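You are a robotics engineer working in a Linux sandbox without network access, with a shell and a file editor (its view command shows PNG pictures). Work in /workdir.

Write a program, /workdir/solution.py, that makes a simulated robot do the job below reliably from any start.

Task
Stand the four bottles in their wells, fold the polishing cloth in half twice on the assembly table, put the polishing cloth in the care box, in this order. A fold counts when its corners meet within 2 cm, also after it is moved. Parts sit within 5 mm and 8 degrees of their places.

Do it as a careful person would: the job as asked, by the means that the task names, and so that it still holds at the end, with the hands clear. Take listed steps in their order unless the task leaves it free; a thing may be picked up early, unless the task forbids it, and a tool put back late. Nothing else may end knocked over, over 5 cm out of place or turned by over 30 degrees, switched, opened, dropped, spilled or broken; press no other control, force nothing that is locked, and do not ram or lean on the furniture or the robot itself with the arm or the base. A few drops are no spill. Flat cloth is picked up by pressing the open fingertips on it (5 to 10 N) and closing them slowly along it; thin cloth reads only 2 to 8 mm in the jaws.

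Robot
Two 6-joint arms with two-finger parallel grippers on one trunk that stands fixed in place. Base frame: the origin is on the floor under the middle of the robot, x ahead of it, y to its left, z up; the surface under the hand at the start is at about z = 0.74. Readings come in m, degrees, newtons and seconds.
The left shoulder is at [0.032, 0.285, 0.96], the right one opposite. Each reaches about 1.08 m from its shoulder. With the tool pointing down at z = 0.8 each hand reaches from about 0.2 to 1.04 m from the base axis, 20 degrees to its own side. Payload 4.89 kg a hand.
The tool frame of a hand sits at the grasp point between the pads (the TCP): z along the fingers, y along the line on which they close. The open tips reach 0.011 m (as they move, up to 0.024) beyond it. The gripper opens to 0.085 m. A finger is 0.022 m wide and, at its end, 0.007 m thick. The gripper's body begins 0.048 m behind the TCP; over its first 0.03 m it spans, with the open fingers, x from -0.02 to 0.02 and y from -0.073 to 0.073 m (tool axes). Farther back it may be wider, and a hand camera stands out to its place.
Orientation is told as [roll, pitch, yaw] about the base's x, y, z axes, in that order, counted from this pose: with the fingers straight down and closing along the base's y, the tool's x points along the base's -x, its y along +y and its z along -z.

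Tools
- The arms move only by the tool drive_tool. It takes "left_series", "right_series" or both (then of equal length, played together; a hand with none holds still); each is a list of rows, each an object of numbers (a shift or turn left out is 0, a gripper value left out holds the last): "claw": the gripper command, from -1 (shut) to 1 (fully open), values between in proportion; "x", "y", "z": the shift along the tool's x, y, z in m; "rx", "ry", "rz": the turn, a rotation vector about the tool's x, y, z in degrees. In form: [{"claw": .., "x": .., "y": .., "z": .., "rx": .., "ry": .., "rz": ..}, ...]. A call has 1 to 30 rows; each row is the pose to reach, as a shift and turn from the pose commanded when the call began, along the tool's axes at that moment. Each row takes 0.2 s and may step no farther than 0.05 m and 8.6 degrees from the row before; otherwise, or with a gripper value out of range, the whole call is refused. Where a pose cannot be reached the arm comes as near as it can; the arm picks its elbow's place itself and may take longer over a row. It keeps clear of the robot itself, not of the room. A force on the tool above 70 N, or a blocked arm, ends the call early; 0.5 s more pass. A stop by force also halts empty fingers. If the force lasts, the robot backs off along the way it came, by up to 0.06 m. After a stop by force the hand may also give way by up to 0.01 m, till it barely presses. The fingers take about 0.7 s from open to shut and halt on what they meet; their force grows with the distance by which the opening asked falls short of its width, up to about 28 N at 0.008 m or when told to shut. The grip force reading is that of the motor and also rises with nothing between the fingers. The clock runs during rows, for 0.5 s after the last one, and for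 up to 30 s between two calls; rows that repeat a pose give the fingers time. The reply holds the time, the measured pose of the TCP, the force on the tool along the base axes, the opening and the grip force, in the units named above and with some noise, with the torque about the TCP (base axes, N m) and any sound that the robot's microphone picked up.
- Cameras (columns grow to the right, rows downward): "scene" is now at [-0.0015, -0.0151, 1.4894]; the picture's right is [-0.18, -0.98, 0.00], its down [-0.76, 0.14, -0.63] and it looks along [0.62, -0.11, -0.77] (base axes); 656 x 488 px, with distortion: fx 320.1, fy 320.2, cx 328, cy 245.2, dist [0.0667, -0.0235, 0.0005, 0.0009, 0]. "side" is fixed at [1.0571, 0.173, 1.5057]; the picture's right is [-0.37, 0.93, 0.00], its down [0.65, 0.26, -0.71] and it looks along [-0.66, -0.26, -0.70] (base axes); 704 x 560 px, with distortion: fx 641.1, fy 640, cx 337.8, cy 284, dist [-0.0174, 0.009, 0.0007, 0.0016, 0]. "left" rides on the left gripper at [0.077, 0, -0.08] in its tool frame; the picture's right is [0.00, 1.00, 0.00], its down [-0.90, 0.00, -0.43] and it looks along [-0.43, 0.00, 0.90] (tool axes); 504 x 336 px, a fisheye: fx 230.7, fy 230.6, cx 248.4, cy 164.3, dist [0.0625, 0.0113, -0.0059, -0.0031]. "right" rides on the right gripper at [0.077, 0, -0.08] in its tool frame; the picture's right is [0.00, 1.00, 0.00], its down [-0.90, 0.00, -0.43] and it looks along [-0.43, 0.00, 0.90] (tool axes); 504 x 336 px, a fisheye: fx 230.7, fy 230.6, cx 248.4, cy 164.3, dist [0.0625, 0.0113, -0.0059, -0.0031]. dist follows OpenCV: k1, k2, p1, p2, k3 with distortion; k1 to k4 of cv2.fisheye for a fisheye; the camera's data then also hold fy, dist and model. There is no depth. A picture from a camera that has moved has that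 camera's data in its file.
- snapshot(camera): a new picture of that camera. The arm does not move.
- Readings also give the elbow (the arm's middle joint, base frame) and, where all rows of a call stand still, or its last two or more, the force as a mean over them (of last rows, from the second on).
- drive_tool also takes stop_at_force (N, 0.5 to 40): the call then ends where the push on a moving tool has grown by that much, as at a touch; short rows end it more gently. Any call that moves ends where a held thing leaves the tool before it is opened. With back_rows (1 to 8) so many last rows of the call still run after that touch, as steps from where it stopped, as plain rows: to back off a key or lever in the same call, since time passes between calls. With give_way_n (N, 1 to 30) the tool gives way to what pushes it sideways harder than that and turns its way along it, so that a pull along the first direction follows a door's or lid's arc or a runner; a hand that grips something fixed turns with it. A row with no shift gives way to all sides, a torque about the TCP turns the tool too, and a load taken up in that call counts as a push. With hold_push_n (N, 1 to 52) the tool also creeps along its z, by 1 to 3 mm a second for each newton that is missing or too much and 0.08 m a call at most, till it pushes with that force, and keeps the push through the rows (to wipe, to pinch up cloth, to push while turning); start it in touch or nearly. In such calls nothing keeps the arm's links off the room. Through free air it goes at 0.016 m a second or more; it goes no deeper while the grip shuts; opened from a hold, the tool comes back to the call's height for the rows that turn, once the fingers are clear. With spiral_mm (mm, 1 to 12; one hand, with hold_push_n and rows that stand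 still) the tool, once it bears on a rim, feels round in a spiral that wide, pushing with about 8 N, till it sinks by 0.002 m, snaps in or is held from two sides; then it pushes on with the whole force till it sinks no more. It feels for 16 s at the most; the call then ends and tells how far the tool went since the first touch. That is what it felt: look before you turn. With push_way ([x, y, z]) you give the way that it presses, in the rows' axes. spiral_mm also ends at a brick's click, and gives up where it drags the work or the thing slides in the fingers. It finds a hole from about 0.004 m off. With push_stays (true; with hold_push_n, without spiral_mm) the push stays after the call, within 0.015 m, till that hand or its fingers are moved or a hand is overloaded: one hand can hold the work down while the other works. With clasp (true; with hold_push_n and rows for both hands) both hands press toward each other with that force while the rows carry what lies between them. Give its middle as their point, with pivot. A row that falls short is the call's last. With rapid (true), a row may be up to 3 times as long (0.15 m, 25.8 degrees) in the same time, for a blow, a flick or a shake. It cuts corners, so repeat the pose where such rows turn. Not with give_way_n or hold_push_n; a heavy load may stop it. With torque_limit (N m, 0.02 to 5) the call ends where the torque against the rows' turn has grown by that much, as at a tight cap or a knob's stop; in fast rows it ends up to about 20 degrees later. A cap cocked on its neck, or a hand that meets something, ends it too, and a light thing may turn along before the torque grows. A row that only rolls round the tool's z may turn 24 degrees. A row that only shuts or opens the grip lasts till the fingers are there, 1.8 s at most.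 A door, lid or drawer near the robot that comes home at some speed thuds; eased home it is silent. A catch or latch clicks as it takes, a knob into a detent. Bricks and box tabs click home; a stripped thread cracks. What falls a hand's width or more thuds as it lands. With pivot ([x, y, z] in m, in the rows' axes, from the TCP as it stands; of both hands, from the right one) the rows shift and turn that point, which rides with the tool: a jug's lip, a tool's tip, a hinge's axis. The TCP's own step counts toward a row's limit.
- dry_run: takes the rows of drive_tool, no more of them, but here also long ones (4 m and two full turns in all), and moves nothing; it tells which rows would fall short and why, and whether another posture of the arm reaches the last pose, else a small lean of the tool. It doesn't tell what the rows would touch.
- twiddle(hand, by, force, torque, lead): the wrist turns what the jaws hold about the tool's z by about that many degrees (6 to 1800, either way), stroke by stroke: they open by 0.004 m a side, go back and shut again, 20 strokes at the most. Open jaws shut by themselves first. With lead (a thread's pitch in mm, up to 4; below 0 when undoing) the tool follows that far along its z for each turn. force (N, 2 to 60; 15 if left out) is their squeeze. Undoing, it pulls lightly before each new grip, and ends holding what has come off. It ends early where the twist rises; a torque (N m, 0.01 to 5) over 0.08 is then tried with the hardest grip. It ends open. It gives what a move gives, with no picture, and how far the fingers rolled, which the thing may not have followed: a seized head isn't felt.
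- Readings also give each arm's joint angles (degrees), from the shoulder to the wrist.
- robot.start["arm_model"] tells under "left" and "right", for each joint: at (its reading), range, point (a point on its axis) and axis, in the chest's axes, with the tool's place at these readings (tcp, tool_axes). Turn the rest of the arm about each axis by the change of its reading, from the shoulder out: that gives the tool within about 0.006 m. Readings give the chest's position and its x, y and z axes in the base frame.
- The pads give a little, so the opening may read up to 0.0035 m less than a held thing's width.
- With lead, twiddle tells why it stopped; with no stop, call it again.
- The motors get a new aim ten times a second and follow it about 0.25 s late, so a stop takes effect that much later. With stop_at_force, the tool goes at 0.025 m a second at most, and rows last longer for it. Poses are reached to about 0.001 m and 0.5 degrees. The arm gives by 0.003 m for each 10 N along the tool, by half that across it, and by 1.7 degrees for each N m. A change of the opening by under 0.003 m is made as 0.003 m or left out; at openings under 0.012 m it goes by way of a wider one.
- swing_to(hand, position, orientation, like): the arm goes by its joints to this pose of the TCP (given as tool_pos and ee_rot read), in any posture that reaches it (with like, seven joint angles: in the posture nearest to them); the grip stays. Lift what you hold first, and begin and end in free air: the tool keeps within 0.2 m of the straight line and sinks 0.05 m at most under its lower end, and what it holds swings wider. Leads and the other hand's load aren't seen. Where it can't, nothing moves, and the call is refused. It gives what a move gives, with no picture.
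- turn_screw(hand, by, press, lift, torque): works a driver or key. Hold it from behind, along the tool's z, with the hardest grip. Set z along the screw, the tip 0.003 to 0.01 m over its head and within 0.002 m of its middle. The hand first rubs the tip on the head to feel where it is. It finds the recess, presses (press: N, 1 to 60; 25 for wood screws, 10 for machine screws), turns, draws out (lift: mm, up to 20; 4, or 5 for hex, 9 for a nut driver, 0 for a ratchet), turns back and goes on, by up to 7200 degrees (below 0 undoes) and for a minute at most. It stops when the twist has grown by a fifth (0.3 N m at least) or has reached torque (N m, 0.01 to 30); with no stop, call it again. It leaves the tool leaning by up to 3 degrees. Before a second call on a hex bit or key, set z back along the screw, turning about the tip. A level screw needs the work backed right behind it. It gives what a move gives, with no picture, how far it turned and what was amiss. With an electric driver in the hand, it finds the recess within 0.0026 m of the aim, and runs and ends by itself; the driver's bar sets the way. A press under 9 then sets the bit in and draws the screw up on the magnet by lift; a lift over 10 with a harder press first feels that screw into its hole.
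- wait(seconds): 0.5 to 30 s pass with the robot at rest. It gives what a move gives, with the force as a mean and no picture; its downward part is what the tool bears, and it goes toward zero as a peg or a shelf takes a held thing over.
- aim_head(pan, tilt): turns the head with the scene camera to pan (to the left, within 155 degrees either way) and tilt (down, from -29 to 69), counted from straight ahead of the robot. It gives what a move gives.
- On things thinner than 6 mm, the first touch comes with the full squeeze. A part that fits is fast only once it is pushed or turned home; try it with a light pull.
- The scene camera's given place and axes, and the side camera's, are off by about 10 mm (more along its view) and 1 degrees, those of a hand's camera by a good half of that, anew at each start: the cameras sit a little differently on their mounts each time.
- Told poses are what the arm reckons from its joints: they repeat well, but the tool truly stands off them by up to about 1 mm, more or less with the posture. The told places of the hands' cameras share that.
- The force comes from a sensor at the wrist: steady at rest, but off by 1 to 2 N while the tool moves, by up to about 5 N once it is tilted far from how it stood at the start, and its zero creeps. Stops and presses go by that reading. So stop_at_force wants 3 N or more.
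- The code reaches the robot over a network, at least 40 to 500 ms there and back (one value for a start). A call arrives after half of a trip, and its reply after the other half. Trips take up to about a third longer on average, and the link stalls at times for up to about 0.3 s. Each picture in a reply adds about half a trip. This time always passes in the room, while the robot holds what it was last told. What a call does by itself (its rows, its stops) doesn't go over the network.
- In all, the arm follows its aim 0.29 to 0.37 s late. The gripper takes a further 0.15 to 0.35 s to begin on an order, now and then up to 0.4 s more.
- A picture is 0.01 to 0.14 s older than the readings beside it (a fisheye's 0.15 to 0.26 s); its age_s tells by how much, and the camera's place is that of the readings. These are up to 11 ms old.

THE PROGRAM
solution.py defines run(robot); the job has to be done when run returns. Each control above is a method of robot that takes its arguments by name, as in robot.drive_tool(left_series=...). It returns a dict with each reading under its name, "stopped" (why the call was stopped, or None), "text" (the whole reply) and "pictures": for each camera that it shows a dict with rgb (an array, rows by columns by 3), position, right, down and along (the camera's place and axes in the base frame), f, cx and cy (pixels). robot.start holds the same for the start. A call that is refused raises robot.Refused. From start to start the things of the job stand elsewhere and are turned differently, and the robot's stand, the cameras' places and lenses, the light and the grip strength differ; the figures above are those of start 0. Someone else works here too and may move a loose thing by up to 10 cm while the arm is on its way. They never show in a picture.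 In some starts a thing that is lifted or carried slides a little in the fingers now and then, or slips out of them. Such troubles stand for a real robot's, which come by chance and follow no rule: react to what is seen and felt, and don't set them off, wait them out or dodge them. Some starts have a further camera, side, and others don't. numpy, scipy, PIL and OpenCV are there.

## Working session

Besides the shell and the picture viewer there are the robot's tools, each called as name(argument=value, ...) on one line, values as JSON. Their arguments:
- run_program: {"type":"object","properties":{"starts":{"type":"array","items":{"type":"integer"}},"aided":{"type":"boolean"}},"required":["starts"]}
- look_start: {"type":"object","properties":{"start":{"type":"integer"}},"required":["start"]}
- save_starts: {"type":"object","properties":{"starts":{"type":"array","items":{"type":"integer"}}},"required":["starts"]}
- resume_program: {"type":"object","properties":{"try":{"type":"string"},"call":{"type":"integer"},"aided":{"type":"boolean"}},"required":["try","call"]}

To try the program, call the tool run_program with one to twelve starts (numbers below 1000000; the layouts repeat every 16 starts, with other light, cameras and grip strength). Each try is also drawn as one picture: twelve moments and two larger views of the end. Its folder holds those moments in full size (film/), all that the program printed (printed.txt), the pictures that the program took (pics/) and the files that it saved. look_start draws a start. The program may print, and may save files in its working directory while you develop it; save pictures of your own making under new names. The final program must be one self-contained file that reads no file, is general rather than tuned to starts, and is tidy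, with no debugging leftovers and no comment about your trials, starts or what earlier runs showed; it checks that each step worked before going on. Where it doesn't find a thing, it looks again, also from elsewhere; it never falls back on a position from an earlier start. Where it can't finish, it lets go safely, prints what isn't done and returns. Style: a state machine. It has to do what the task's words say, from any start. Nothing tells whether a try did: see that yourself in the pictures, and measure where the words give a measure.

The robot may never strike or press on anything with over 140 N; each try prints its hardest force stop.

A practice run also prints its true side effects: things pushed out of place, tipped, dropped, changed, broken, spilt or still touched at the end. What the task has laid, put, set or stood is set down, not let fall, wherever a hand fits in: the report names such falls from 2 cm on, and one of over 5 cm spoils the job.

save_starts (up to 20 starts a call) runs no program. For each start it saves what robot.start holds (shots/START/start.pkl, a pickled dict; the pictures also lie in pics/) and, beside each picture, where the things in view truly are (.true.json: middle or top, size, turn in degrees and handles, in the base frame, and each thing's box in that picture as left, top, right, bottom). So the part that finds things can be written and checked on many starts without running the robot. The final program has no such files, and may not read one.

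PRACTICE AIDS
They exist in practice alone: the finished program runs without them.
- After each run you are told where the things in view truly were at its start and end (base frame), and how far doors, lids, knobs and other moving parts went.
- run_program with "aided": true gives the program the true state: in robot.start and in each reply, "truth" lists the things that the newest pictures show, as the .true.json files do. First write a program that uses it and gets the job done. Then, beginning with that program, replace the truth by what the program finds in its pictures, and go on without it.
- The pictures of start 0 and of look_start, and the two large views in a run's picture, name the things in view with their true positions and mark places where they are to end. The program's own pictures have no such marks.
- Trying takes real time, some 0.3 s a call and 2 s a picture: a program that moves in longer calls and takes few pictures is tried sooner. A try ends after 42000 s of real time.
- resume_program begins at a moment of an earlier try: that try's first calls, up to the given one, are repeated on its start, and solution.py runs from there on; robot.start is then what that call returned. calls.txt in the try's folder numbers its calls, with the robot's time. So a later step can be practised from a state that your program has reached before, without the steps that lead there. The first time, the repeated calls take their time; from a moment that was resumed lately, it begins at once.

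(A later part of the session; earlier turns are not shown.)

```bash
cd /workdir; cat src/55_cloth.py src/60_motion.py
```

```text
# ---------------------------------------------------------------- seeing the cloth

CLOTH = 0.32


class Tip:
    """A pointed place of the cloth's outline, the way it points, and how much it looks like a corner."""

    def __init__(self, point, out, sharpness):
        self.point, self.out, self.sharpness = point, out, sharpness


class Outline:
    """The cloth's outline on a level plane: a ring of points, anticlockwise, one for each millimetre."""

    def __init__(self, shots, z, centre, half, bottles=()):
        grid = Grid(centre, half, 0.001 if half < 0.2 else 0.0015)
        points = grid.points(z)
        green = np.full(grid.shape, np.inf, np.float32)
        for shot in shots:
            known = shot.known * ~silhouette_mask(shot.lens, bottles)
            layers = sample(np.dstack([shot.colour("green"), known]), shot.lens.project(points))
            green = np.where(layers[..., 1] > 0.9, np.minimum(green, layers[..., 0]), green)
        seen = np.isfinite(green)
        mask = cv2.morphologyEx((seen & (green > 0.5)).astype(np.uint8), cv2.MORPH_OPEN, np.ones((2, 2), np.uint8))
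        mask = ndimage.binary_fill_holes(largest_part(mask > 0))
        self.area = mask.sum() * grid.cell ** 2
        if self.area < 0.002:
            raise Trouble("the cloth is not seen")
        ring = grid.xy(max(cv2.findContours(mask.astype(np.uint8), cv2.RETR_EXTERNAL, cv2.CHAIN_APPROX_NONE)[0],
                           key=len)[:, 0])
        ring = ndimage.gaussian_filter1d(ring, 1.0, axis=0, mode="wrap")
        ring = ring if cv2.contourArea(ring.astype(np.float32), oriented=True) > 0 else ring[::-1]
        ring = np.vstack([ring, ring[:1]])
        run = np.r_[0, np.cumsum(np.linalg.norm(np.diff(ring, axis=0), axis=1))]
        marks = np.arange(0, run[-1], 0.001)
        self.ring = np.column_stack([np.interp(marks, run, ring[:, 0]), np.interp(marks, run, ring[:, 1]), 0 * marks])
        clear = ndimage.binary_erosion(seen, iterations=3).astype(np.float32)
        self.seen = sample(clear, grid.uv(self.ring)) > 0.9
        self.middle = at(grid.xy(np.argwhere(mask).mean(0)[::-1]), 0.0)

    def _stretch(self, index, first, last):
        return np.arange(index + first, index + last + 1) % len(self.ring)

    def tips(self):
        """The pointed places, the most corner-like first."""
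        ring, sharpness, out = self.ring, 0.0, 0.0
        for reach in (10, 30):
            a, b = ring - np.roll(ring, reach, 0), np.roll(ring, -reach, 0) - ring
            bend = np.degrees(np.arctan2(np.cross(a, b)[:, 2], (a * b).sum(1)))
            sharpness, out = sharpness + np.minimum(bend, 100 + 0.1 * bend) / 180, a - b
        seen = ndimage.minimum_filter1d(self.seen, 25, mode="wrap")
        peaks = np.flatnonzero((sharpness == ndimage.maximum_filter1d(sharpness, 41, mode="wrap")) & seen)
        return [Tip(ring[i], unit(out[i]), sharpness[i]) for i in peaks[np.argsort(-sharpness[peaks])]
                if sharpness[i] > 0.5]

    def corner(self, near, out, reach):
        """The corner that points this way near a place, and by how much it is blunt; None if it isn't seen."""
        close = np.flatnonzero(np.linalg.norm(self.ring - near, axis=1) < reach + 0.01)
        if not len(close):
            return None, np.inf
        index = close[np.argmax(self.ring[close] @ out)]
        tip = self.ring[index]
        if np.linalg.norm(tip - near) > reach or not self.seen[self._stretch(index, -15, 15)].all():
            return None, np.inf
        lines = []
        for side in (self._stretch(index, -45, -8), self._stretch(index, 8, 45)):
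            points = self.ring[side[self.seen[side]], :2]
            normal = np.linalg.svd(points - points.mean(0))[2][1]
            lines.append([*normal, normal @ points.mean(0)])
        lines = np.array(lines)
        if abs(np.linalg.det(lines[:, :2])) < 0.85:
            return tip, 0.02
        meet = at(np.linalg.solve(lines[:, :2], lines[:, 2]), 0.0)
        return meet, np.linalg.norm(meet - tip)

    def edge(self, near, out):
        """Where the edge that faces this way passes by a place; None if it isn't seen there."""
        offset = self.ring - near
        close = (np.abs(offset @ np.cross(UP, out)) < 0.011) & (np.abs(offset @ out) < 0.025) & self.seen
        return near + out * np.percentile(offset[close] @ out, 70) if close.sum() > 8 else None

    def oblong(self, ahead):
        """The corners (near right, far right, far left, near left) if the outline is an oblong; else None."""
        rect = cv2.boxPoints(cv2.minAreaRect(self.ring[:, :2].astype(np.float32)))
        sides = [unit(at(side, 0.0)) for side in rect - np.roll(rect, 1, 0)]
        ahead = max(sides, key=lambda side: side @ ahead)
        left, corners = np.cross(UP, ahead), []
        for out in (-ahead - left, ahead - left, ahead + left, left - ahead):
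            corner, blunt = self.corner(at(rect[np.argmax(rect @ out[:2])], 0.0), unit(out), 0.04)
            if blunt > 0.016:
                return None
            corners.append(corner)
        corners = np.array(corners)
        filled = self.area / cv2.contourArea(corners[:, :2].astype(np.float32))
        return corners if abs(filled - 1) < 0.08 else None


def sides_of(corners):
    """The lengths of the right, far, left and near side."""
    return np.linalg.norm(np.roll(corners, -1, 0) - corners, axis=1)
# ---------------------------------------------------------------- the arms

class Arm:
    """The kinematics of one arm; the left one is the mirror image of the right."""

    UPPER, FORE, OFFSET, LINK, HAND = 0.425, 0.392, 0.127, 0.1, 0.242

    def __init__(self, name):
        self.name = name
        self.flip = np.ones(3) if name == "right" else MIRROR
        self.base = np.array([0.06, -0.42, 0.96]) * self.flip

    def _wrist(self, position, z):
        centre = position - self.HAND * z
        out = (centre - self.base) * self.flip
        swing = bearing(out) - math.degrees(math.asin(min(1.0, self.OFFSET / max(np.hypot(*out[:2]), 1e-6))))
        across = heading(swing + 90) * self.flip
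        return centre, across, unit(np.cross(z * self.flip, across * self.flip)) * self.flip

    def roll(self, position, frame):
        """The angle of the last joint."""
        link = self._wrist(position, frame[:, 2])[2]
        return math.degrees(math.atan2(np.cross(-link, frame[:, 0]) @ frame[:, 2], -link @ frame[:, 0]))

    def rolled(self, position, z, roll):
        """The tool frame along z in which the last joint has this angle."""
        x = turn(z, roll) @ -self._wrist(position, z)[2]
        return np.column_stack([x, np.cross(z, x), z])

    def reaches(self, position, frame, spare=0.012):
        centre, across, link = self._wrist(position, frame[:, 2])
        span = np.linalg.norm(centre - self.LINK * link - self.OFFSET * across - self.base)
        return (0.22 < span < self.UPPER + self.FORE - spare and abs(frame[:, 2] @ across) < 0.93
                and abs(self.roll(position, frame)) < 168 and link[2] < 0.9)

    def links(self, position, frame):
        """Points on the wrist and the end of the forearm."""
        centre, across, link = self._wrist(position, frame[:, 2])
        corner = centre - self.LINK * link
        return np.vstack([centre + WRIST_DRUM @ frame_about(link).T, corner + FOREARM_DRUM @ frame_about(across).T])


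LEFT, RIGHT = Arm("left"), Arm("right")
WRIST_DRUM, FOREARM_DRUM = drum(0.046, (-0.15, 0.06), 0.03, 10), drum(0.05, (-0.19, 0.0), 0.03, 10)
HAND_BODY = np.vstack(palm_parts(0.012) + [
    drum(0.042, (-0.3, -0.1), 0.025, 12), block((-0.062, -0.04), (-0.02, 0.02), (-0.135, -0.088), 0.012),
    CAMERA_AT + block((-0.02, 0.02), (-0.018, 0.018), (-0.035, 0.004), 0.012) @ CAMERA_AXES.T])


@functools.lru_cache(maxsize=None)
def finger_points(width):
    return np.vstack(finger_parts(width, 0.011))


def between(arm, start, goal, step, turn_step):
    """Poses from start to goal, in small steps that keep the last joint within its range."""
    (p0, r0), (p1, r1) = start, goal
    spin = Rotation.from_matrix(r0.T @ r1).as_rotvec()
    roll0, roll1 = arm.roll(p0, r0), arm.roll(p1, r1)
    swing = Rotation.from_matrix(turn_onto(r0[:, 2], r1[:, 2])).as_rotvec()

    def direct(s):
        return p0 + s * (p1 - p0), r0 @ Rotation.from_rotvec(s * spin).as_matrix()

    def by_roll(s):
        p = p0 + s * (p1 - p0)
        return p, arm.rolled(p, Rotation.from_rotvec(s * swing).apply(r0[:, 2]), roll0 + s * (roll1 - roll0))

    way = by_roll if math.degrees(np.linalg.norm(spin)) > 35 or abs(roll1 - roll0) > 120 else direct
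    probe = [way(s) for s in np.linspace(0, 1, 9)]
    turned = 8 * max(angle_between_frames(a[1], b[1]) for a, b in zip(probe, probe[1:]))
    return way, max(1, math.ceil(np.linalg.norm(p1 - p0) / step), math.ceil(turned / turn_step))


class Trouble(Exception):
    """A step did not go as planned."""


class Rig:
    """Moves the robot, and keeps its last readings and the poses that it was told."""

    def __init__(self, robot):
        self.robot, self.reply = robot, robot.start
        self.told = {arm: self.pose(arm) for arm in (LEFT, RIGHT)}
        self.fix, self.tint = {}, {}

    def pose(self, arm):
        return np.array(self.reply[arm.name + "_tool_pos"]), rpy(*self.reply[arm.name + "_ee_rot"])

    def force(self, arm):
        return np.array(self.reply[arm.name + "_force"])

    def moment(self, arm):
        return np.array(self.reply[arm.name + "_moment"])

    def width(self, arm):
        return self.reply[arm.name + "_gripper_width"]

    def shifted(self, arm, shift):
        return self.told[arm][0] + shift, self.told[arm][1]

    def rest(self, seconds=0.5):
        self.reply = self.robot.wait(seconds=seconds)

    def play(self, steps, **options):
        """Run, for each arm, a list of (position, frame, opening or None). Gives why it was stopped, or None."""
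        for first in range(0, len(next(iter(steps.values()))), 30):
            series = {}
            for arm, poses in steps.items():
                origin, axes = self.told[arm]
                series[arm.name + "_series"] = rows = []
                for position, frame, opening in poses[first:first + 30]:
                    values = [*(position - origin) @ axes, *Rotation.from_matrix(axes.T @ frame).as_rotvec(degrees=True)]
                    rows.append(dict(zip(("x", "y", "z", "rx", "ry", "rz"), map(float, values))))
                    if opening is not None:
                        rows[-1]["claw"] = float(np.clip(2 * opening / OPEN - 1, -1, 1))
            self.reply = self.robot.drive_tool(**series, **options)
            stopped = self.reply["stopped"]
            for arm, poses in steps.items():
                self.told[arm] = poses[first:first + 30][-1][:2]
                if not stopped and np.linalg.norm(self.pose(arm)[0] - self.told[arm][0]) > 0.012:
                    stopped = f"the {arm.name} hand fell short"
            if stopped:
                self.told.update({arm: self.pose(arm) for arm in steps})
                return stopped
        return None

    def move(self, ways, step=0.045, turn_step=8.0, pause=0, **options):
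        """Lead each arm through its waypoints, (position, frame[, opening]), all arms in time with each other."""
        here, steps = {arm: self.told[arm] for arm in ways}, {arm: [] for arm in ways}
        for goals in zip(*ways.values()):
            legs = [between(arm, here[arm], goal[:2], step, turn_step) for arm, goal in zip(ways, goals)]
            count = max(rows for _, rows in legs)
            if len(goals[0]) < 3 or goals[0][2] is None:
                count *= any(not np.allclose(a, b) for arm, goal in zip(ways, goals) for a, b in zip(here[arm], goal))
            for arm, goal, (way, _) in zip(ways, goals, legs):
                steps[arm] += [(*way((i + 1) / count), goal[2] if len(goal) > 2 else None) for i in range(count)]
                here[arm] = goal[:2]
        return self.play({arm: poses + poses[-1:] * pause for arm, poses in steps.items()}, **options)

    def go(self, ways, **options):
        """A move through free air, which nothing should stop."""
        stopped = self.move(ways, **options)
        if stopped:
            raise Trouble(stopped)

    def trim(self, arm):
        """Take out what is left between the told and the measured pose of a hand at rest in free air."""
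        goal, self.told[arm] = self.told[arm], self.pose(arm)
        self.go({arm: [goal]}, pause=1)

    def grip(self, openings, lift=0.0):
        """Set these arms' openings, even if something comes loose on the way."""
        goals = {arm: (*self.shifted(arm, lift * UP), opening) for arm, opening in openings.items()}
        for _ in range(3):
            if not self.play({arm: [goal] for arm, goal in goals.items()}):
                return
            goals = {arm: (*self.told[arm], opening) for arm, opening in openings.items()}

    def picture(self, arm):
        return self.robot.snapshot(camera=arm.name)["pictures"][arm.name]

    def shot(self, arm, picture=None):
        return Shot(picture or self.picture(arm), self.fix[arm], self.tint[arm], self.width(arm))
```

```bash
cd /workdir; cat src/70_plan.py src/75_clothplan.py
```

```text
# ---------------------------------------------------------------- planning around things

def to_tool(bottle, pose):
    return bottle.moved(pose[1].T, -pose[1].T @ pose[0])


def from_tool(held, pose):
    return held.moved(pose[1], pose[0])


def pose_for(held, frame, foot):
    """The tool pose, in this frame, that puts a held bottle's foot at that place."""
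    return foot - frame @ held.foot, frame


def within_reach(arm, position, frame):
    """This pose or, if the arm doesn't reach it, the nearest one at its height that it does."""
    out = (position - arm.base) * [1, 1, 0]
    for _ in range(30):
        if arm.reaches(position, frame, spare=0.02):
            break
        position = position + 0.02 * unit(out) * (1 if np.linalg.norm(out) < 0.4 else -1)
    return position, frame


def clearance(room, arm, pose, width, skip=None, load=None, cloth=True):
    """The least room that the hand, the wrist and a held bottle have in this pose."""
    position, frame = pose
    fingers = position + finger_points(round(width, 3)) @ frame.T
    body = np.vstack([position + HAND_BODY @ frame.T, arm.links(position, frame)])
    gaps = [room.distance(fingers, skip).min(), room.distance(body, skip).min() - 0.002,
            fingers[:, 2].min() - TABLE + 0.006, body[:, 2].min() - TABLE - 0.004]
    if cloth:
        gaps += [room.over(room.cloth, fingers).min(), room.over(room.cloth, body).min() + 0.012]
    if load is not None:
        points = from_tool(load, pose).place(np.vstack([load.kind.body[::3], load.kind.cap[::3]]))
        gaps += [room.distance(points, skip).min(), room.over(room.cloth, points).min(), points[:, 2].min() - TABLE]
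    return min(gaps)


def route(room, arm, start, goal, width, load=None, gap=0.018):
    """The lowest waypoints (up, across, down) that keep clear of things; None if there are none."""
    skip = None if load is None else load.kind
    low = min(start[0][2], goal[0][2])
    for height in np.arange(low, max(1.1, low + 0.01), 0.02):
        a, b = [(at(p, max(p[2], height)), frame) for p, frame in (start, goal)]
        way, rows = between(arm, a, b, 0.025, 12.0)
        poses = [way(s) for s in np.linspace(0, 1, rows + 1)]
        if all(arm.reaches(*pose, spare=0.003) for pose in poses[1:]) and \
                all(clearance(room, arm, pose, width, skip, load) > gap for pose in poses[::-1]):
            return [pose for pose, end in ((a, start), (b, goal)) if pose[0][2] > end[0][2] + 1e-6] + [goal]
    return None


class Grasp:
    """A way to take a bottle; slant is the angle between the fingers' direction and the bottle's axis."""

    def __init__(self, bottle, pose, width, slant, merit):
        self.pose, self.width, self.slant, self.merit = pose, width, slant, merit
        self.held = to_tool(bottle, pose)
        self.rise = bottle.kind.height - bottle.kind.radius if bottle.tilt > 45 else 0.0


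def grasp_pose(room, bottle, frame, height):
    """The tool pose in this frame whose fingers cross the axis at that height, tips clear of what is under them."""
    position = bottle.along(height)
    tips = finger_points(round(2 * bottle.kind.radius, 3)) @ frame.T
    floor = bottle.place(bottle.kind.body)[:, 2].min()
    floor = max(TABLE, floor - 0.012) if floor < TABLE + 0.007 else floor
    short = max(0.0, floor + 0.0035 - (position[2] + tips[:, 2].min()))
    return position - frame[:, 2] * short / max(-frame[2, 2], 0.3), frame


def grasps(room, bottle):
    """The ways to take this bottle that are in reach and clear of things, the best first."""
    kind, found = bottle.kind, []
    top_hold = max(kind.height - 0.038, 0.058)
    if bottle.tilt < 45:
        sides = [unit(np.cross(bottle.axis, heading(a))) for a in range(0, 360, 15)]
        options = [(0, top_hold, 0.03), (25, top_hold, 0.0), (40, top_hold - 0.005, -0.01)]
    else:
        sides = [sign * unit(np.cross(bottle.axis, UP)) for sign in (1, -1)]
        options = [(slant, share * kind.height, worth - 0.01 * abs(share - 0.5))
                   for slant, worth in ((50, 0.03), (45, 0.029), (57, 0.028), (65, 0.024), (90, 0.0), (110, -0.01),
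                                        (130, -0.02))
                   for share in (0.3, 0.4, 0.5, 0.6, 0.69, 0.77)
                   if (slant >= 90 or share > 0.35) and share * kind.height < kind.height - 0.024]
    for slant, height, worth in options:
        if bottle.tilt < 45 and slant and any(g.merit > 0.033 for g in found):
            break
        for side in sides:
            toward = np.cross(side, bottle.axis)
            toward *= -1 if bottle.tilt >= 45 and toward[2] > 0 else 1
            z = toward * math.sin(math.radians(slant)) - bottle.axis * math.cos(math.radians(slant))
            pose = grasp_pose(room, bottle, np.column_stack([np.cross(side, z), side, z]), height)
            if not (RIGHT.reaches(*pose) and RIGHT.reaches(pose[0] + 0.07 * UP, pose[1], spare=0.004)):
                continue
            body = pose[0] + HAND_BODY @ pose[1].T
            if bottle.distance(body).min() < 0.004:
                continue
            for gap in (0.011, 0.006):
                width = min(OPEN, 2 * kind.radius + 2 * gap)
                room_left = min(clearance(room, RIGHT, (pose[0] + lift * UP, pose[1]), width, kind) for lift in (0, 0.03))
                if room_left > 0.002:
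                    merit = worth + min(room_left, gap) - 2e-5 * abs(abs(RIGHT.roll(*pose)) - 60)
                    found.append(Grasp(bottle, pose, width, slant, merit))
    return sorted(found, key=lambda g: -g.merit)


def frames_for(held, frame, axis, step):
    """Tool frames that lay the held bottle along the axis, turned about the upright in steps."""
    swung = turn_onto(frame @ held.axis, axis) @ frame
    return [turn(UP, a) @ swung for a in np.arange(0, 360, step)]


def free_spots(room, kind, near, reach):
    """Places on the table or the board with this much room around them, the nearest first."""
    points = room.grid.points(TABLE)[::5, ::5]
    inland = ndimage.distance_transform_edt(room.table & (room.cloth == 0) & (room.clutter == 0))[::5, ::5]
    board = room.board.off_board(points)
    points[..., 2] = np.where(board < 0, BOARD_TOP, TABLE)
    good = (inland * room.grid.cell > reach + 0.02) & (room.box.outside(points) > reach + 0.025)
    good &= (board > reach + 0.008) | (board < -reach - 0.008)
    span = np.linalg.norm((points - RIGHT.base)[..., :2], axis=-1)
    good &= (span > 0.4) & (span < 0.83)
    for other in room.others(kind):
        good &= other.distance(points + 0.015 * UP) > reach + 0.035
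    spots = points[good]
    return spots[np.argsort(np.linalg.norm(spots - at(near, TABLE), axis=1))]


def upright_place(room, held, pose):
    """A tool pose that stands the held bottle on a free spot; None if there is none."""
    kind, best = held.kind, (-np.inf, None)
    frames = frames_for(held, pose[1], UP, 20)
    for count, spot in enumerate(free_spots(room, kind, pose[0], kind.radius)[:150]):
        if best[1] is not None and count >= 20:
            break
        for frame in frames:
            goal = pose_for(held, frame, spot)
            cost = 0.04 * np.linalg.norm(goal[0] - pose[0]) + 1e-4 * abs(RIGHT.roll(*goal) - RIGHT.roll(*pose))
            if 0.025 - cost > best[0] and RIGHT.reaches(*goal, spare=0.03) and \
                    RIGHT.reaches(goal[0] + 0.1 * UP - 0.05 * frame[:, 2], frame):
                room_left = clearance(room, RIGHT, goal, OPEN, kind)
                if room_left > 0.008 and min(room_left, 0.025) - cost > best[0]:
                    best = min(room_left, 0.025) - cost, goal
    return best[1]


def lying_place(room, held, pose):
    """A tool pose that lays the held bottle down where it can be taken at a slant and stood up."""
    kind = held.kind
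    frames = frames_for(held, pose[1], unit(pose[1] @ held.axis * [1, 1, 0]), 30)
    frames.sort(key=lambda frame: angle_between_frames(frame, pose[1]))
    for spot in free_spots(room, kind, pose[0], kind.height / 2)[:60:2]:
        for frame in frames:
            axis = frame @ held.axis
            laid = Bottle(kind, spot + kind.radius * UP - axis * kind.height / 2, axis)
            goal = pose_for(held, frame, laid.foot)
            if RIGHT.reaches(*goal, spare=0.03) and clearance(room, RIGHT, goal, 2 * kind.radius + 0.02, kind) > 0.004:
                again = next(iter(grasps(room, laid)), None)
                if again and again.slant < 60 and again.merit > 0.033 and upright_place(room, again.held, again.pose):
                    return goal
    return None


def well_frame(room, held, pose):
    """The tool frame in which the held bottle goes into its well with the most room for the hand."""
    best, width = (0.001, None), 2 * held.kind.radius + 0.01
    for frame in frames_for(held, pose[1], UP, 10):
        goal = pose_for(held, frame, room.box.well(held.kind))
        if RIGHT.reaches(*goal) and RIGHT.reaches(goal[0] + 0.14 * UP, frame):
            merit = min(clearance(room, RIGHT, goal, width, held.kind), 0.012)
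            merit += 0.002 * abs(frame[:, 1] @ room.box.axes[:, 0]) - 5e-6 * abs(RIGHT.roll(*goal) - RIGHT.roll(*pose))
            if merit > best[0]:
                best = merit, frame
    return best[1]
# ---------------------------------------------------------------- planning with the cloth

AHEAD, LEFTWARD = heading(0), heading(90)
SIDES = {LEFT: LEFTWARD, RIGHT: -LEFTWARD}
TIP_OPENING = 0.046
# The hands' way as they draw the hanging cloth out: ahead of its later middle, and up.
LAYING = [(-0.235, 1.05), (-0.18, 0.975), (-0.07, 0.875), (0.06, 0.79), (0.115, 0.772)]
# The cloth's depth and width after no, one and two folds.
SHAPES = [(0.314, 0.318), (0.158, 0.32), (0.165, 0.158)]


# The outer fingertip's way in a fold: its share of the way, its height and the hand's lean.
RISING = [(0.06, 0.038, 6), (0.25, 0.093, 6), (0.5, 0.117, 6)]
SINKING = [(0.78, 0.09, 6), (0.88, 0.062, 6), (0.96, 0.027, 8)]
# Its way as it draws the folded cloth off the table: outward and up. Then in the box: leftward of the middle and up.
PEELING = [(0.015, 0.045, -13), (0.05, 0.085, -15)]
STOWING = [(0.16, 0.075, -15), (0.09, 0.075, -15), (0.04, 0.07, -15), (0.0, 0.06, -10), (-0.03, 0.042, 0)]
PIN_LEAN = 10


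class Pinch:
    """How an edge of so many layers is pinched, and how it is laid down again.

    The outer fingertip comes to rest at the height pin, with a flap of cloth beyond it that falls flat."""

    def __init__(self, width, lean, inset, thickness, flap, pin, opening):
        self.width, self.lean, self.inset, self.thickness = width, lean, inset, thickness
        self.flap, self.pin, self.opening = flap, pin, opening


PINCHES = [Pinch(width=0.036, lean=6, inset=0.047, thickness=(0.0015, 0.009), flap=0.033, pin=0.006, opening=0.05),
           Pinch(width=0.048, lean=8, inset=0.06, thickness=(0.005, 0.017), flap=0.05, pin=0.016, opening=0.068),
           Pinch(width=0.054, lean=13, inset=0.078, thickness=(0.008, 0.03), flap=0.044, pin=0.024, opening=0.058)]


def folds_of(corners):
    """The number of folds that fits an oblong of this size; None if none does."""
    for folds, shape in enumerate(SHAPES):
        if corners is not None and np.abs(sides_of(corners) - 2 * list(shape)).max() < 0.024:
            return folds
    return None


def down_frame(camera):
    """The fingers straight down, with the camera on this side."""
    x = unit(camera * [1, 1, 0])
    return np.column_stack([x, np.cross(x, UP), -UP])


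def finger_pose(point, out, camera, lean, width):
    """The pose in which the fingers close along out, with the outer one's tip at the point and, by lean, the lower."""
    along = np.cross(UP, out)
    frame = turn(along, lean) @ down_frame(along * np.sign(along @ camera))
    return point - tip_reach(width) * frame[:, 2] - width / 2 * np.sign(frame[:, 1] @ out) * frame[:, 1], frame


def edge_pose(point, out, camera, pinch):
    """The pose that presses one fingertip on the table just outside an edge, and the other on the cloth."""
    tip = at(point + 0.005 * out, TABLE + 0.007 * math.sin(math.radians(pinch.lean)) - 0.004)
    return finger_pose(tip, out, camera, pinch.lean, pinch.width)


def tip_pose(room, arm, tip, outward):
    """The pose in which the arm pinches a tip and can then turn it outward; None if there is none."""
    spot = tip.point - 0.018 * tip.out
    floor = room.support(spot + finger_points(TIP_OPENING)[:, [1]] * np.cross(UP, tip.out))
    position = at(spot, np.nan_to_num(floor, nan=TABLE).max() + tip_reach(TIP_OPENING) - 0.001)
    for swing in (0, 10, -10, 20, -20, 30, -30):
        frame = down_frame(turn(UP, swing) @ tip.out)
        twist = arm.roll(position, frame) - arm.roll(position, down_frame(outward))
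        if arm.reaches(position, frame) and arm.reaches(position + 0.1 * UP, frame, 0.004) and abs(twist) < 150 \
                and clearance(room, arm, (position + 0.006 * UP, frame), TIP_OPENING, cloth=False) > 0.002:
            return position, frame
    return None


def choose_tips(room, outline):
    """A tip for each hand: the two that are most likely to be the ends of one edge of the cloth."""
    tips, best = outline.tips()[:7], (2.2, None)
    for a in tips:
        for b in tips:
            span = np.linalg.norm(a.point - b.point)
            side = unit(a.point - b.point)
            merit = min(a.sharpness, 1.05) + min(b.sharpness, 1.05) + 3 * span + 0.1 * side[1] + 0.02 * (a.point + b.point)[0]
            if 0.15 < span < CLOTH + 0.012 and side[1] > -0.1 and merit > best[0]:
                poses = {LEFT: tip_pose(room, LEFT, a, LEFTWARD), RIGHT: tip_pose(room, RIGHT, b, -LEFTWARD)}
                if None not in poses.values() and np.linalg.norm(poses[LEFT][0] - poses[RIGHT][0]) > 0.15:
                    best = merit, {LEFT: a, RIGHT: b}
    return best[1]


def folding_place(room):
    """The middle of a bare part of the table where both arms reach the open cloth, in line with the box if it can be."""
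    points = room.grid.points(TABLE)
    bare = room.table & (room.clutter == 0) & (room.board.off_board(points) > 0.004) & (room.box.outside(points) > 0.06)
    spots = points[ndimage.minimum_filter(bare, int((CLOTH + 0.065) / room.grid.cell), mode="constant")] * [1, 1, 0]
    if not len(spots):
        raise Trouble("no room on the table to spread the cloth")
    cost = np.linalg.norm((spots - room.box.floor - CLOTH / 4 * AHEAD) * [2, 1, 0], axis=1)
    for arm, side in SIDES.items():
        cost += 10 * np.maximum(np.linalg.norm((spots + 0.16 * AHEAD + 0.11 * side - arm.base)[:, :2], axis=1) - 0.86, 0)
    return spots[np.argmin(cost)]
```

```bash
cd /workdir; cat src/80_job.py
```

```text
# ---------------------------------------------------------------- the job

CRUISE = 0.94
PARK = {LEFT: (np.array([0.42, 0.5, 1.05]), rpy()), RIGHT: (np.array([0.45, -0.4, 1.05]), rpy())}
FIRST_LOOKS = [{LEFT: (np.array([x, 0.2, 1.08]), rpy(0, pitch, 0)), RIGHT: (np.array([x, -0.25, 1.08]), rpy(0, pitch, 0))}
               for x, pitch in ((0.6, 20), (0.5, 10), (0.68, 30))]


class Handling:
    """What the states share: the robot, what is known of the room, and ways to look and to get about."""

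    def __init__(self, robot):
        self.rig, self.room = Rig(robot), Room()
        self.kind = self.grasp = self.held = None
        self.cloth_at = self.outline = self.corners = None
        self.folds, self.lower, self.pinching, self.stowed = 0, [], [], False

    def travel(self, arm, goal, opening=None, pause=0):
        """Take the hand, and a bottle that it holds, over what is in the way to the goal."""
        rig = self.rig
        load = self.held if arm is RIGHT else None
        width = max(rig.width(arm), opening or 0.0)
        way = route(self.room, arm, rig.told[arm], goal, width, load)
        if way is None:
            middle = at(arm.base + 0.62 * unit((goal[0] - arm.base) * [1, 1, 0]), 1.02)
            middle = middle, arm.rolled(middle, -UP, arm.roll(*goal))
            first = route(self.room, arm, rig.told[arm], middle, width, load, gap=0.004)
            second = route(self.room, arm, middle, goal, width, load, gap=0.004)
            if first is None or second is None:
                raise Trouble(f"no free way for the {arm.name} hand")
            way = first + second
        rig.go({arm: [(*pose, None) for pose in way[:-1]] + [(*goal, opening)]}, pause=pause)

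    def glide(self, goals, opening=None):
        """Take empty hands high over the table to their goals, and let them come to rest."""
        rig = self.rig
        rig.go({arm: [(at(position, max(position[2], CRUISE)), frame, width)
                      for (position, frame), width in ((rig.told[arm], None), (goal, opening))] + [goal]
                for arm, goal in goals.items()}, pause=1)

    def look(self, arm, spot, height, pitch=22.0):
        """A shot from about this height over the spot, or from as near to there as the arm reaches."""
        frame = rpy(0, pitch, 0)
        self.glide({arm: within_reach(arm, at(spot, height) - frame @ CAMERA_AT, frame)}, OPEN)
        return self.rig.shot(arm)

    def find_bottles(self, shots, kinds):
        """Update these bottles from the shots; one that isn't seen is forgotten."""
        room = self.room
        for kind in kinds:
            room.bottles.pop(kind.name, None)
        for kind in kinds:
            bottle = find_bottle(shots, kind, room)
            if bottle is not None:
                room.bottles[kind.name] = bottle

    def placed(self, kind):
        return kind.name in self.room.bottles and self.room.box.holds(self.room.bottles[kind.name])

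    def bottles_stand(self, shot):
        """Whether the shot shows each bottle in its well."""
        room = self.room
        return all(self.placed(kind) and rate_bottle([Evidence(shot, kind, room.others(kind))],
                                                     Bottle(kind, room.box.well(kind), UP)).match > 0.3 for kind in KINDS)

    def check_hold(self):
        """See that the bottle is in the fingers and, if it has slid there, how it now sits."""
        rig, held = self.rig, self.held
        if abs(rig.width(RIGHT) - 2 * held.kind.radius + 0.001) > 0.0045:
            raise Trouble(f"the {held.kind.name} bottle is not held by its body")
        found = self.found = find_held(rig.shot(RIGHT, in_tool_frame(rig.picture(RIGHT))), held)
        if found.match > 0.6 and (np.linalg.norm(found.foot - held.foot) > 0.005 or angle(found.axis, held.axis) > 3):
            self.held = found

    def let_go(self, opening, retreat):
        """Open the right hand, and leave the bottle where it now is."""
        rig = self.rig
        self.room.bottles[self.kind.name] = from_tool(self.held, rig.pose(RIGHT))
        rig.grip({RIGHT: opening})
        self.held = None
        rig.go({RIGHT: [rig.shifted(RIGHT, shift) for shift in retreat]}, pause=1)


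class BottleStates(Handling):

    def calibrate(self):
        """Learn each hand camera's mount error and colour cast, and find the care box."""
        rig, room = self.rig, self.room
        for looks in FIRST_LOOKS:
            rig.go({arm: [(at(rig.told[arm][0], max(1.05, rig.told[arm][0][2])), rig.told[arm][1], OPEN), (*pose, OPEN)]
                    for arm, pose in looks.items()}, pause=2)
            pictures = {arm: rig.picture(arm) for arm in looks}
            for arm, picture in pictures.items():
                if rig.fix.get(arm) is None:
                    rig.fix[arm], rig.tint[arm] = calibrate_mount(picture), wood_tint(picture)
            if all(fix is not None for fix in rig.fix.values()):
                self.overview = [rig.shot(arm, pictures[arm]) for arm in (RIGHT, LEFT)]
                room.box = room.board = find_box(self.overview)
                if room.box is not None:
                    room.map_table(self.overview)
                    rig.go({LEFT: [PARK[LEFT]]})
                    return self.survey
        raise Trouble("the care box or the robot's own fingers are not seen")

    def survey(self):
        """Look over the table from several places and find the box, the bottles and the cloth."""
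        room = self.room
        side = room.box.point(-0.116, 0.22, 0.0)
        shots = [self.look(RIGHT, side + shift, 1.1) for shift in ([-0.06, 0.04, 0], [0.2, 0.02, 0], [0.1, -0.17, 0])]
        self.locate_box(shots)
        room.map_cloth(shots)
        self.find_bottles(shots, KINDS)
        for shift in ([0.0, 0.3, 0], [0.3, 0.15, 0], [0.0, -0.35, 0], [-0.15, 0.0, 0]):
            missing = [kind for kind in KINDS if kind.name not in room.bottles]
            if missing:
                shots += [self.look(RIGHT, side + shift + offset, 1.08) for offset in ([0, 0, 0], [0.08, -0.08, 0])]
                self.find_bottles(shots[-3:], missing)
        room.map_table(shots + self.overview[1:])
        room.map_cloth(shots)
        return self.choose_bottle

    def locate_box(self, shots):
        room = self.room
        empty = [kind for kind in KINDS if not self.placed(kind)]
        bottles = [room.bottles[kind.name] for kind in KINDS if kind not in empty]
        box, share = refine_box(shots, room.box, empty, bottles) if empty else (room.box, 0.0)
        if share < 0.6:
            box = find_box(shots, bottles)
            if box is None:
                raise Trouble("the care box is not seen")
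            if empty:
                box = refine_box(shots, box, empty, bottles)[0]
            elif np.linalg.norm(box.origin - room.box.origin) < 0.012:
                box = room.box
        if not any(room.bottles):
            room.board = box
        room.box = box

    def choose_bottle(self):
        """Pick the bottle that is easiest to take next, standing ones first."""
        room = self.room
        left = [kind for kind in KINDS if not self.placed(kind)]
        if not left:
            return self.find_cloth
        choices = []
        for kind in left:
            if kind.name in room.bottles:
                bottle = room.bottles[kind.name]
                for grasp in grasps(room, bottle)[:6]:
                    direct = grasp.slant == 0 or grasp.slant < 90 and upright_place(room, grasp.held, grasp.pose)
                    choices.append((grasp.merit + 0.02 * (grasp.slant == 0) + 0.03 * bool(direct) + 0.05 * kind.height,
                                    kind, grasp))
                    if direct:
                        break
        if not choices:
            raise Trouble("no bottle that is left is seen within reach")
        _, self.kind, self.grasp = max(choices, key=lambda choice: choice[0])
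        return self.take_bottle

    def take_bottle(self):
        """Look at the bottle from right over it, then grip and lift it."""
        rig, room, kind, grasp = self.rig, self.room, self.kind, self.grasp
        bottle = room.bottles[kind.name]
        top = bottle.place(np.vstack([kind.body, kind.cap]))[:, 2].max()
        hover = at(grasp.pose[0], top + 0.05), grasp.pose[1]
        self.travel(RIGHT, hover, grasp.width, pause=3)
        shot = rig.shot(RIGHT)
        seen = settle_bottle([Evidence(shot, kind, room.others(kind))], bottle) if not 8 < bottle.tilt < 82 \
            else rate_bottle([Evidence(shot, kind, room.others(kind))], bottle)
        if seen.match < 0.5 or np.linalg.norm(seen.middle - bottle.middle) > 0.012 or self.others_moved(shot):
            return self.survey
        room.bottles[kind.name] = seen
        frame = turn_onto(bottle.axis, seen.axis) @ grasp.pose[1]
        position = pose_for(grasp.held, frame, seen.foot)[0]
        rig.go({RIGHT: [(at(position, top + 0.035), frame)]})
        if rig.move({RIGHT: [(position, frame)]}, step=0.02, stop_at_force=5):
            raise Trouble(f"the hand met something at the {kind.name} bottle")
        rig.grip({RIGHT: 0.0})
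        self.held = grasp.held
        rig.go({RIGHT: [rig.shifted(RIGHT, 0.035 * UP)]}, step=0.02, pause=1)
        self.check_hold()
        return self.insert_bottle if grasp.slant == 0 else self.set_bottle_down

    def others_moved(self, shot):
        """Whether a loose bottle that should show clearly in the shot is no longer there."""
        for other in self.room.others(self.kind):
            if not self.placed(other.kind) and np.linalg.norm(other.middle - shot.lens.place) < 0.3:
                evidence = Evidence(shot, other.kind, self.room.others(other.kind))
                shows = sample(evidence.known, shot.lens.project(other.place(other.kind.body))).mean()
                if shows > 0.8 and fit_bottle([evidence], other, np.eye(3)[:2], []).match < 0.2:
                    return True
        return False

    def set_bottle_down(self):
        """Stand the held bottle on a free spot or, failing that, lay it where it can be taken better."""
        rig, room = self.rig, self.room
        goal = upright_place(room, self.held, rig.told[RIGHT]) if self.grasp.slant < 90 else None
        upright = goal is not None
        goal = goal or lying_place(room, self.held, rig.told[RIGHT])
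        if goal is None:
            raise Trouble(f"no free place for the {self.kind.name} bottle")
        aim = from_tool(self.held, goal)
        self.travel(RIGHT, (goal[0] + 0.025 * UP, goal[1]), pause=1)
        self.check_hold()
        frame = turn_onto(goal[1] @ self.held.axis, aim.axis) @ goal[1]
        position = pose_for(self.held, frame, aim.foot)[0]
        rig.go({RIGHT: [(position + 0.012 * UP, frame)]}, step=0.02)
        rig.move({RIGHT: [(position - 0.006 * UP, frame)]}, step=0.004, stop_at_force=3)
        back = -0.05 * frame[:, 2]
        self.let_go(OPEN if upright else self.grasp.width, [back, back + 0.05 * UP])
        self.room.bottles[self.kind.name] = aim
        return self.choose_bottle

    def insert_bottle(self):
        """Carry the held bottle over its well, look at both, and lower it in."""
        rig, room, kind = self.rig, self.room, self.kind
        frame = well_frame(room, self.held, rig.told[RIGHT])
        if frame is None:
            raise Trouble(f"no room for the hand at the {kind.name} well")
        peek = room.box.well(kind, BLOCK_TOP + 0.075) - 0.03 * frame[:, 0]
        while clearance(room, RIGHT, pose_for(self.held, frame, peek), rig.width(RIGHT), kind, self.held) < 0.012:
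            peek = peek + 0.01 * UP
        self.travel(RIGHT, pose_for(self.held, frame, peek), pause=2)
        self.check_hold()
        shot = rig.shot(RIGHT)
        in_view = room.others(kind) + [from_tool(self.held, rig.pose(RIGHT))]
        empty = [k for k in KINDS if not self.placed(k)]
        box, share = refine_box([shot], room.box, empty, in_view)
        if share < 0.55:
            box = find_box([shot], in_view)
            if box is not None:
                box, share = refine_box([shot], box, empty, in_view)
            if share < 0.55:
                raise Trouble(f"the {kind.name} well is not seen")
        shift = box.well(kind) - room.box.well(kind)
        for other in room.others(kind):
            if self.placed(other.kind):
                room.bottles[other.kind.name] = Bottle(other.kind, box.well(other.kind), UP)
        room.box = box
        if np.linalg.norm(shift) > 0.008:
            return self.insert_bottle
        well = refine_box([shot], box, [kind], in_view, spans=(1.5,))[0].well(kind)
        frame = turn_onto(frame @ self.held.axis, UP) @ frame
        rig.go({RIGHT: [pose_for(self.held, frame, at(well, z)) for z in (peek[2], BLOCK_TOP + 0.009)]}, pause=2)
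        rig.trim(RIGHT)
        self.lower_into_well()
        top = BOX_FLOOR + kind.height
        self.let_go(2 * kind.radius + 0.009, [(max(top, BOX_FLOOR + 0.124) + 0.045 - rig.told[RIGHT][0][2]) * UP])
        return self.check_well

    def lower_into_well(self):
        """Go down till the bottle stands on the box's floor; where it meets the rim, feel on which side."""
        rig = self.rig
        idle = rig.force(RIGHT), rig.moment(RIGHT)
        for attempt in range(6):
            foot = from_tool(self.held, rig.pose(RIGHT)).foot
            rig.move({RIGHT: [rig.shifted(RIGHT, (BOX_FLOOR - 0.006 - foot[2]) * UP)]}, step=0.005, stop_at_force=5)
            foot = from_tool(self.held, rig.pose(RIGHT)).foot
            if foot[2] < BOX_FLOOR + 0.005:
                return
            rig.move({RIGHT: [rig.shifted(RIGHT, -0.0025 * UP)]}, pause=2)
            force, moment = rig.force(RIGHT) - idle[0], rig.moment(RIGHT) - idle[1]
            lever = foot - rig.pose(RIGHT)[0]
            self.felt = force, moment - np.cross(lever, force)
            if force[2] > 2 and foot[2] < BLOCK_TOP - 0.012 and np.hypot(*force[:2]) < 0.3 * force[2]:
                return
            if foot[2] > BLOCK_TOP - 0.012 and force[2] > 2:
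                away = unit(np.cross(moment - np.cross(lever, force), UP))
                rig.go({RIGHT: [rig.shifted(RIGHT, 0.006 * UP), rig.shifted(RIGHT, 0.006 * UP + 0.002 * away)]})
            else:
                rig.move({RIGHT: [rig.shifted(RIGHT, np.clip(force * [1, 1, 0] * 0.0002, -0.0015, 0.0015))]})
        raise Trouble(f"the {self.kind.name} bottle does not go into its well")

    def check_well(self):
        """See from above that the bottle stands in its well."""
        room, kind = self.room, self.kind
        evidence = [Evidence(self.rig.shot(RIGHT), kind, room.others(kind))]
        room.bottles[kind.name] = rate_bottle(evidence, Bottle(kind, room.box.well(kind), UP))
        return self.choose_bottle if room.bottles[kind.name].match > 0.35 else self.survey
```

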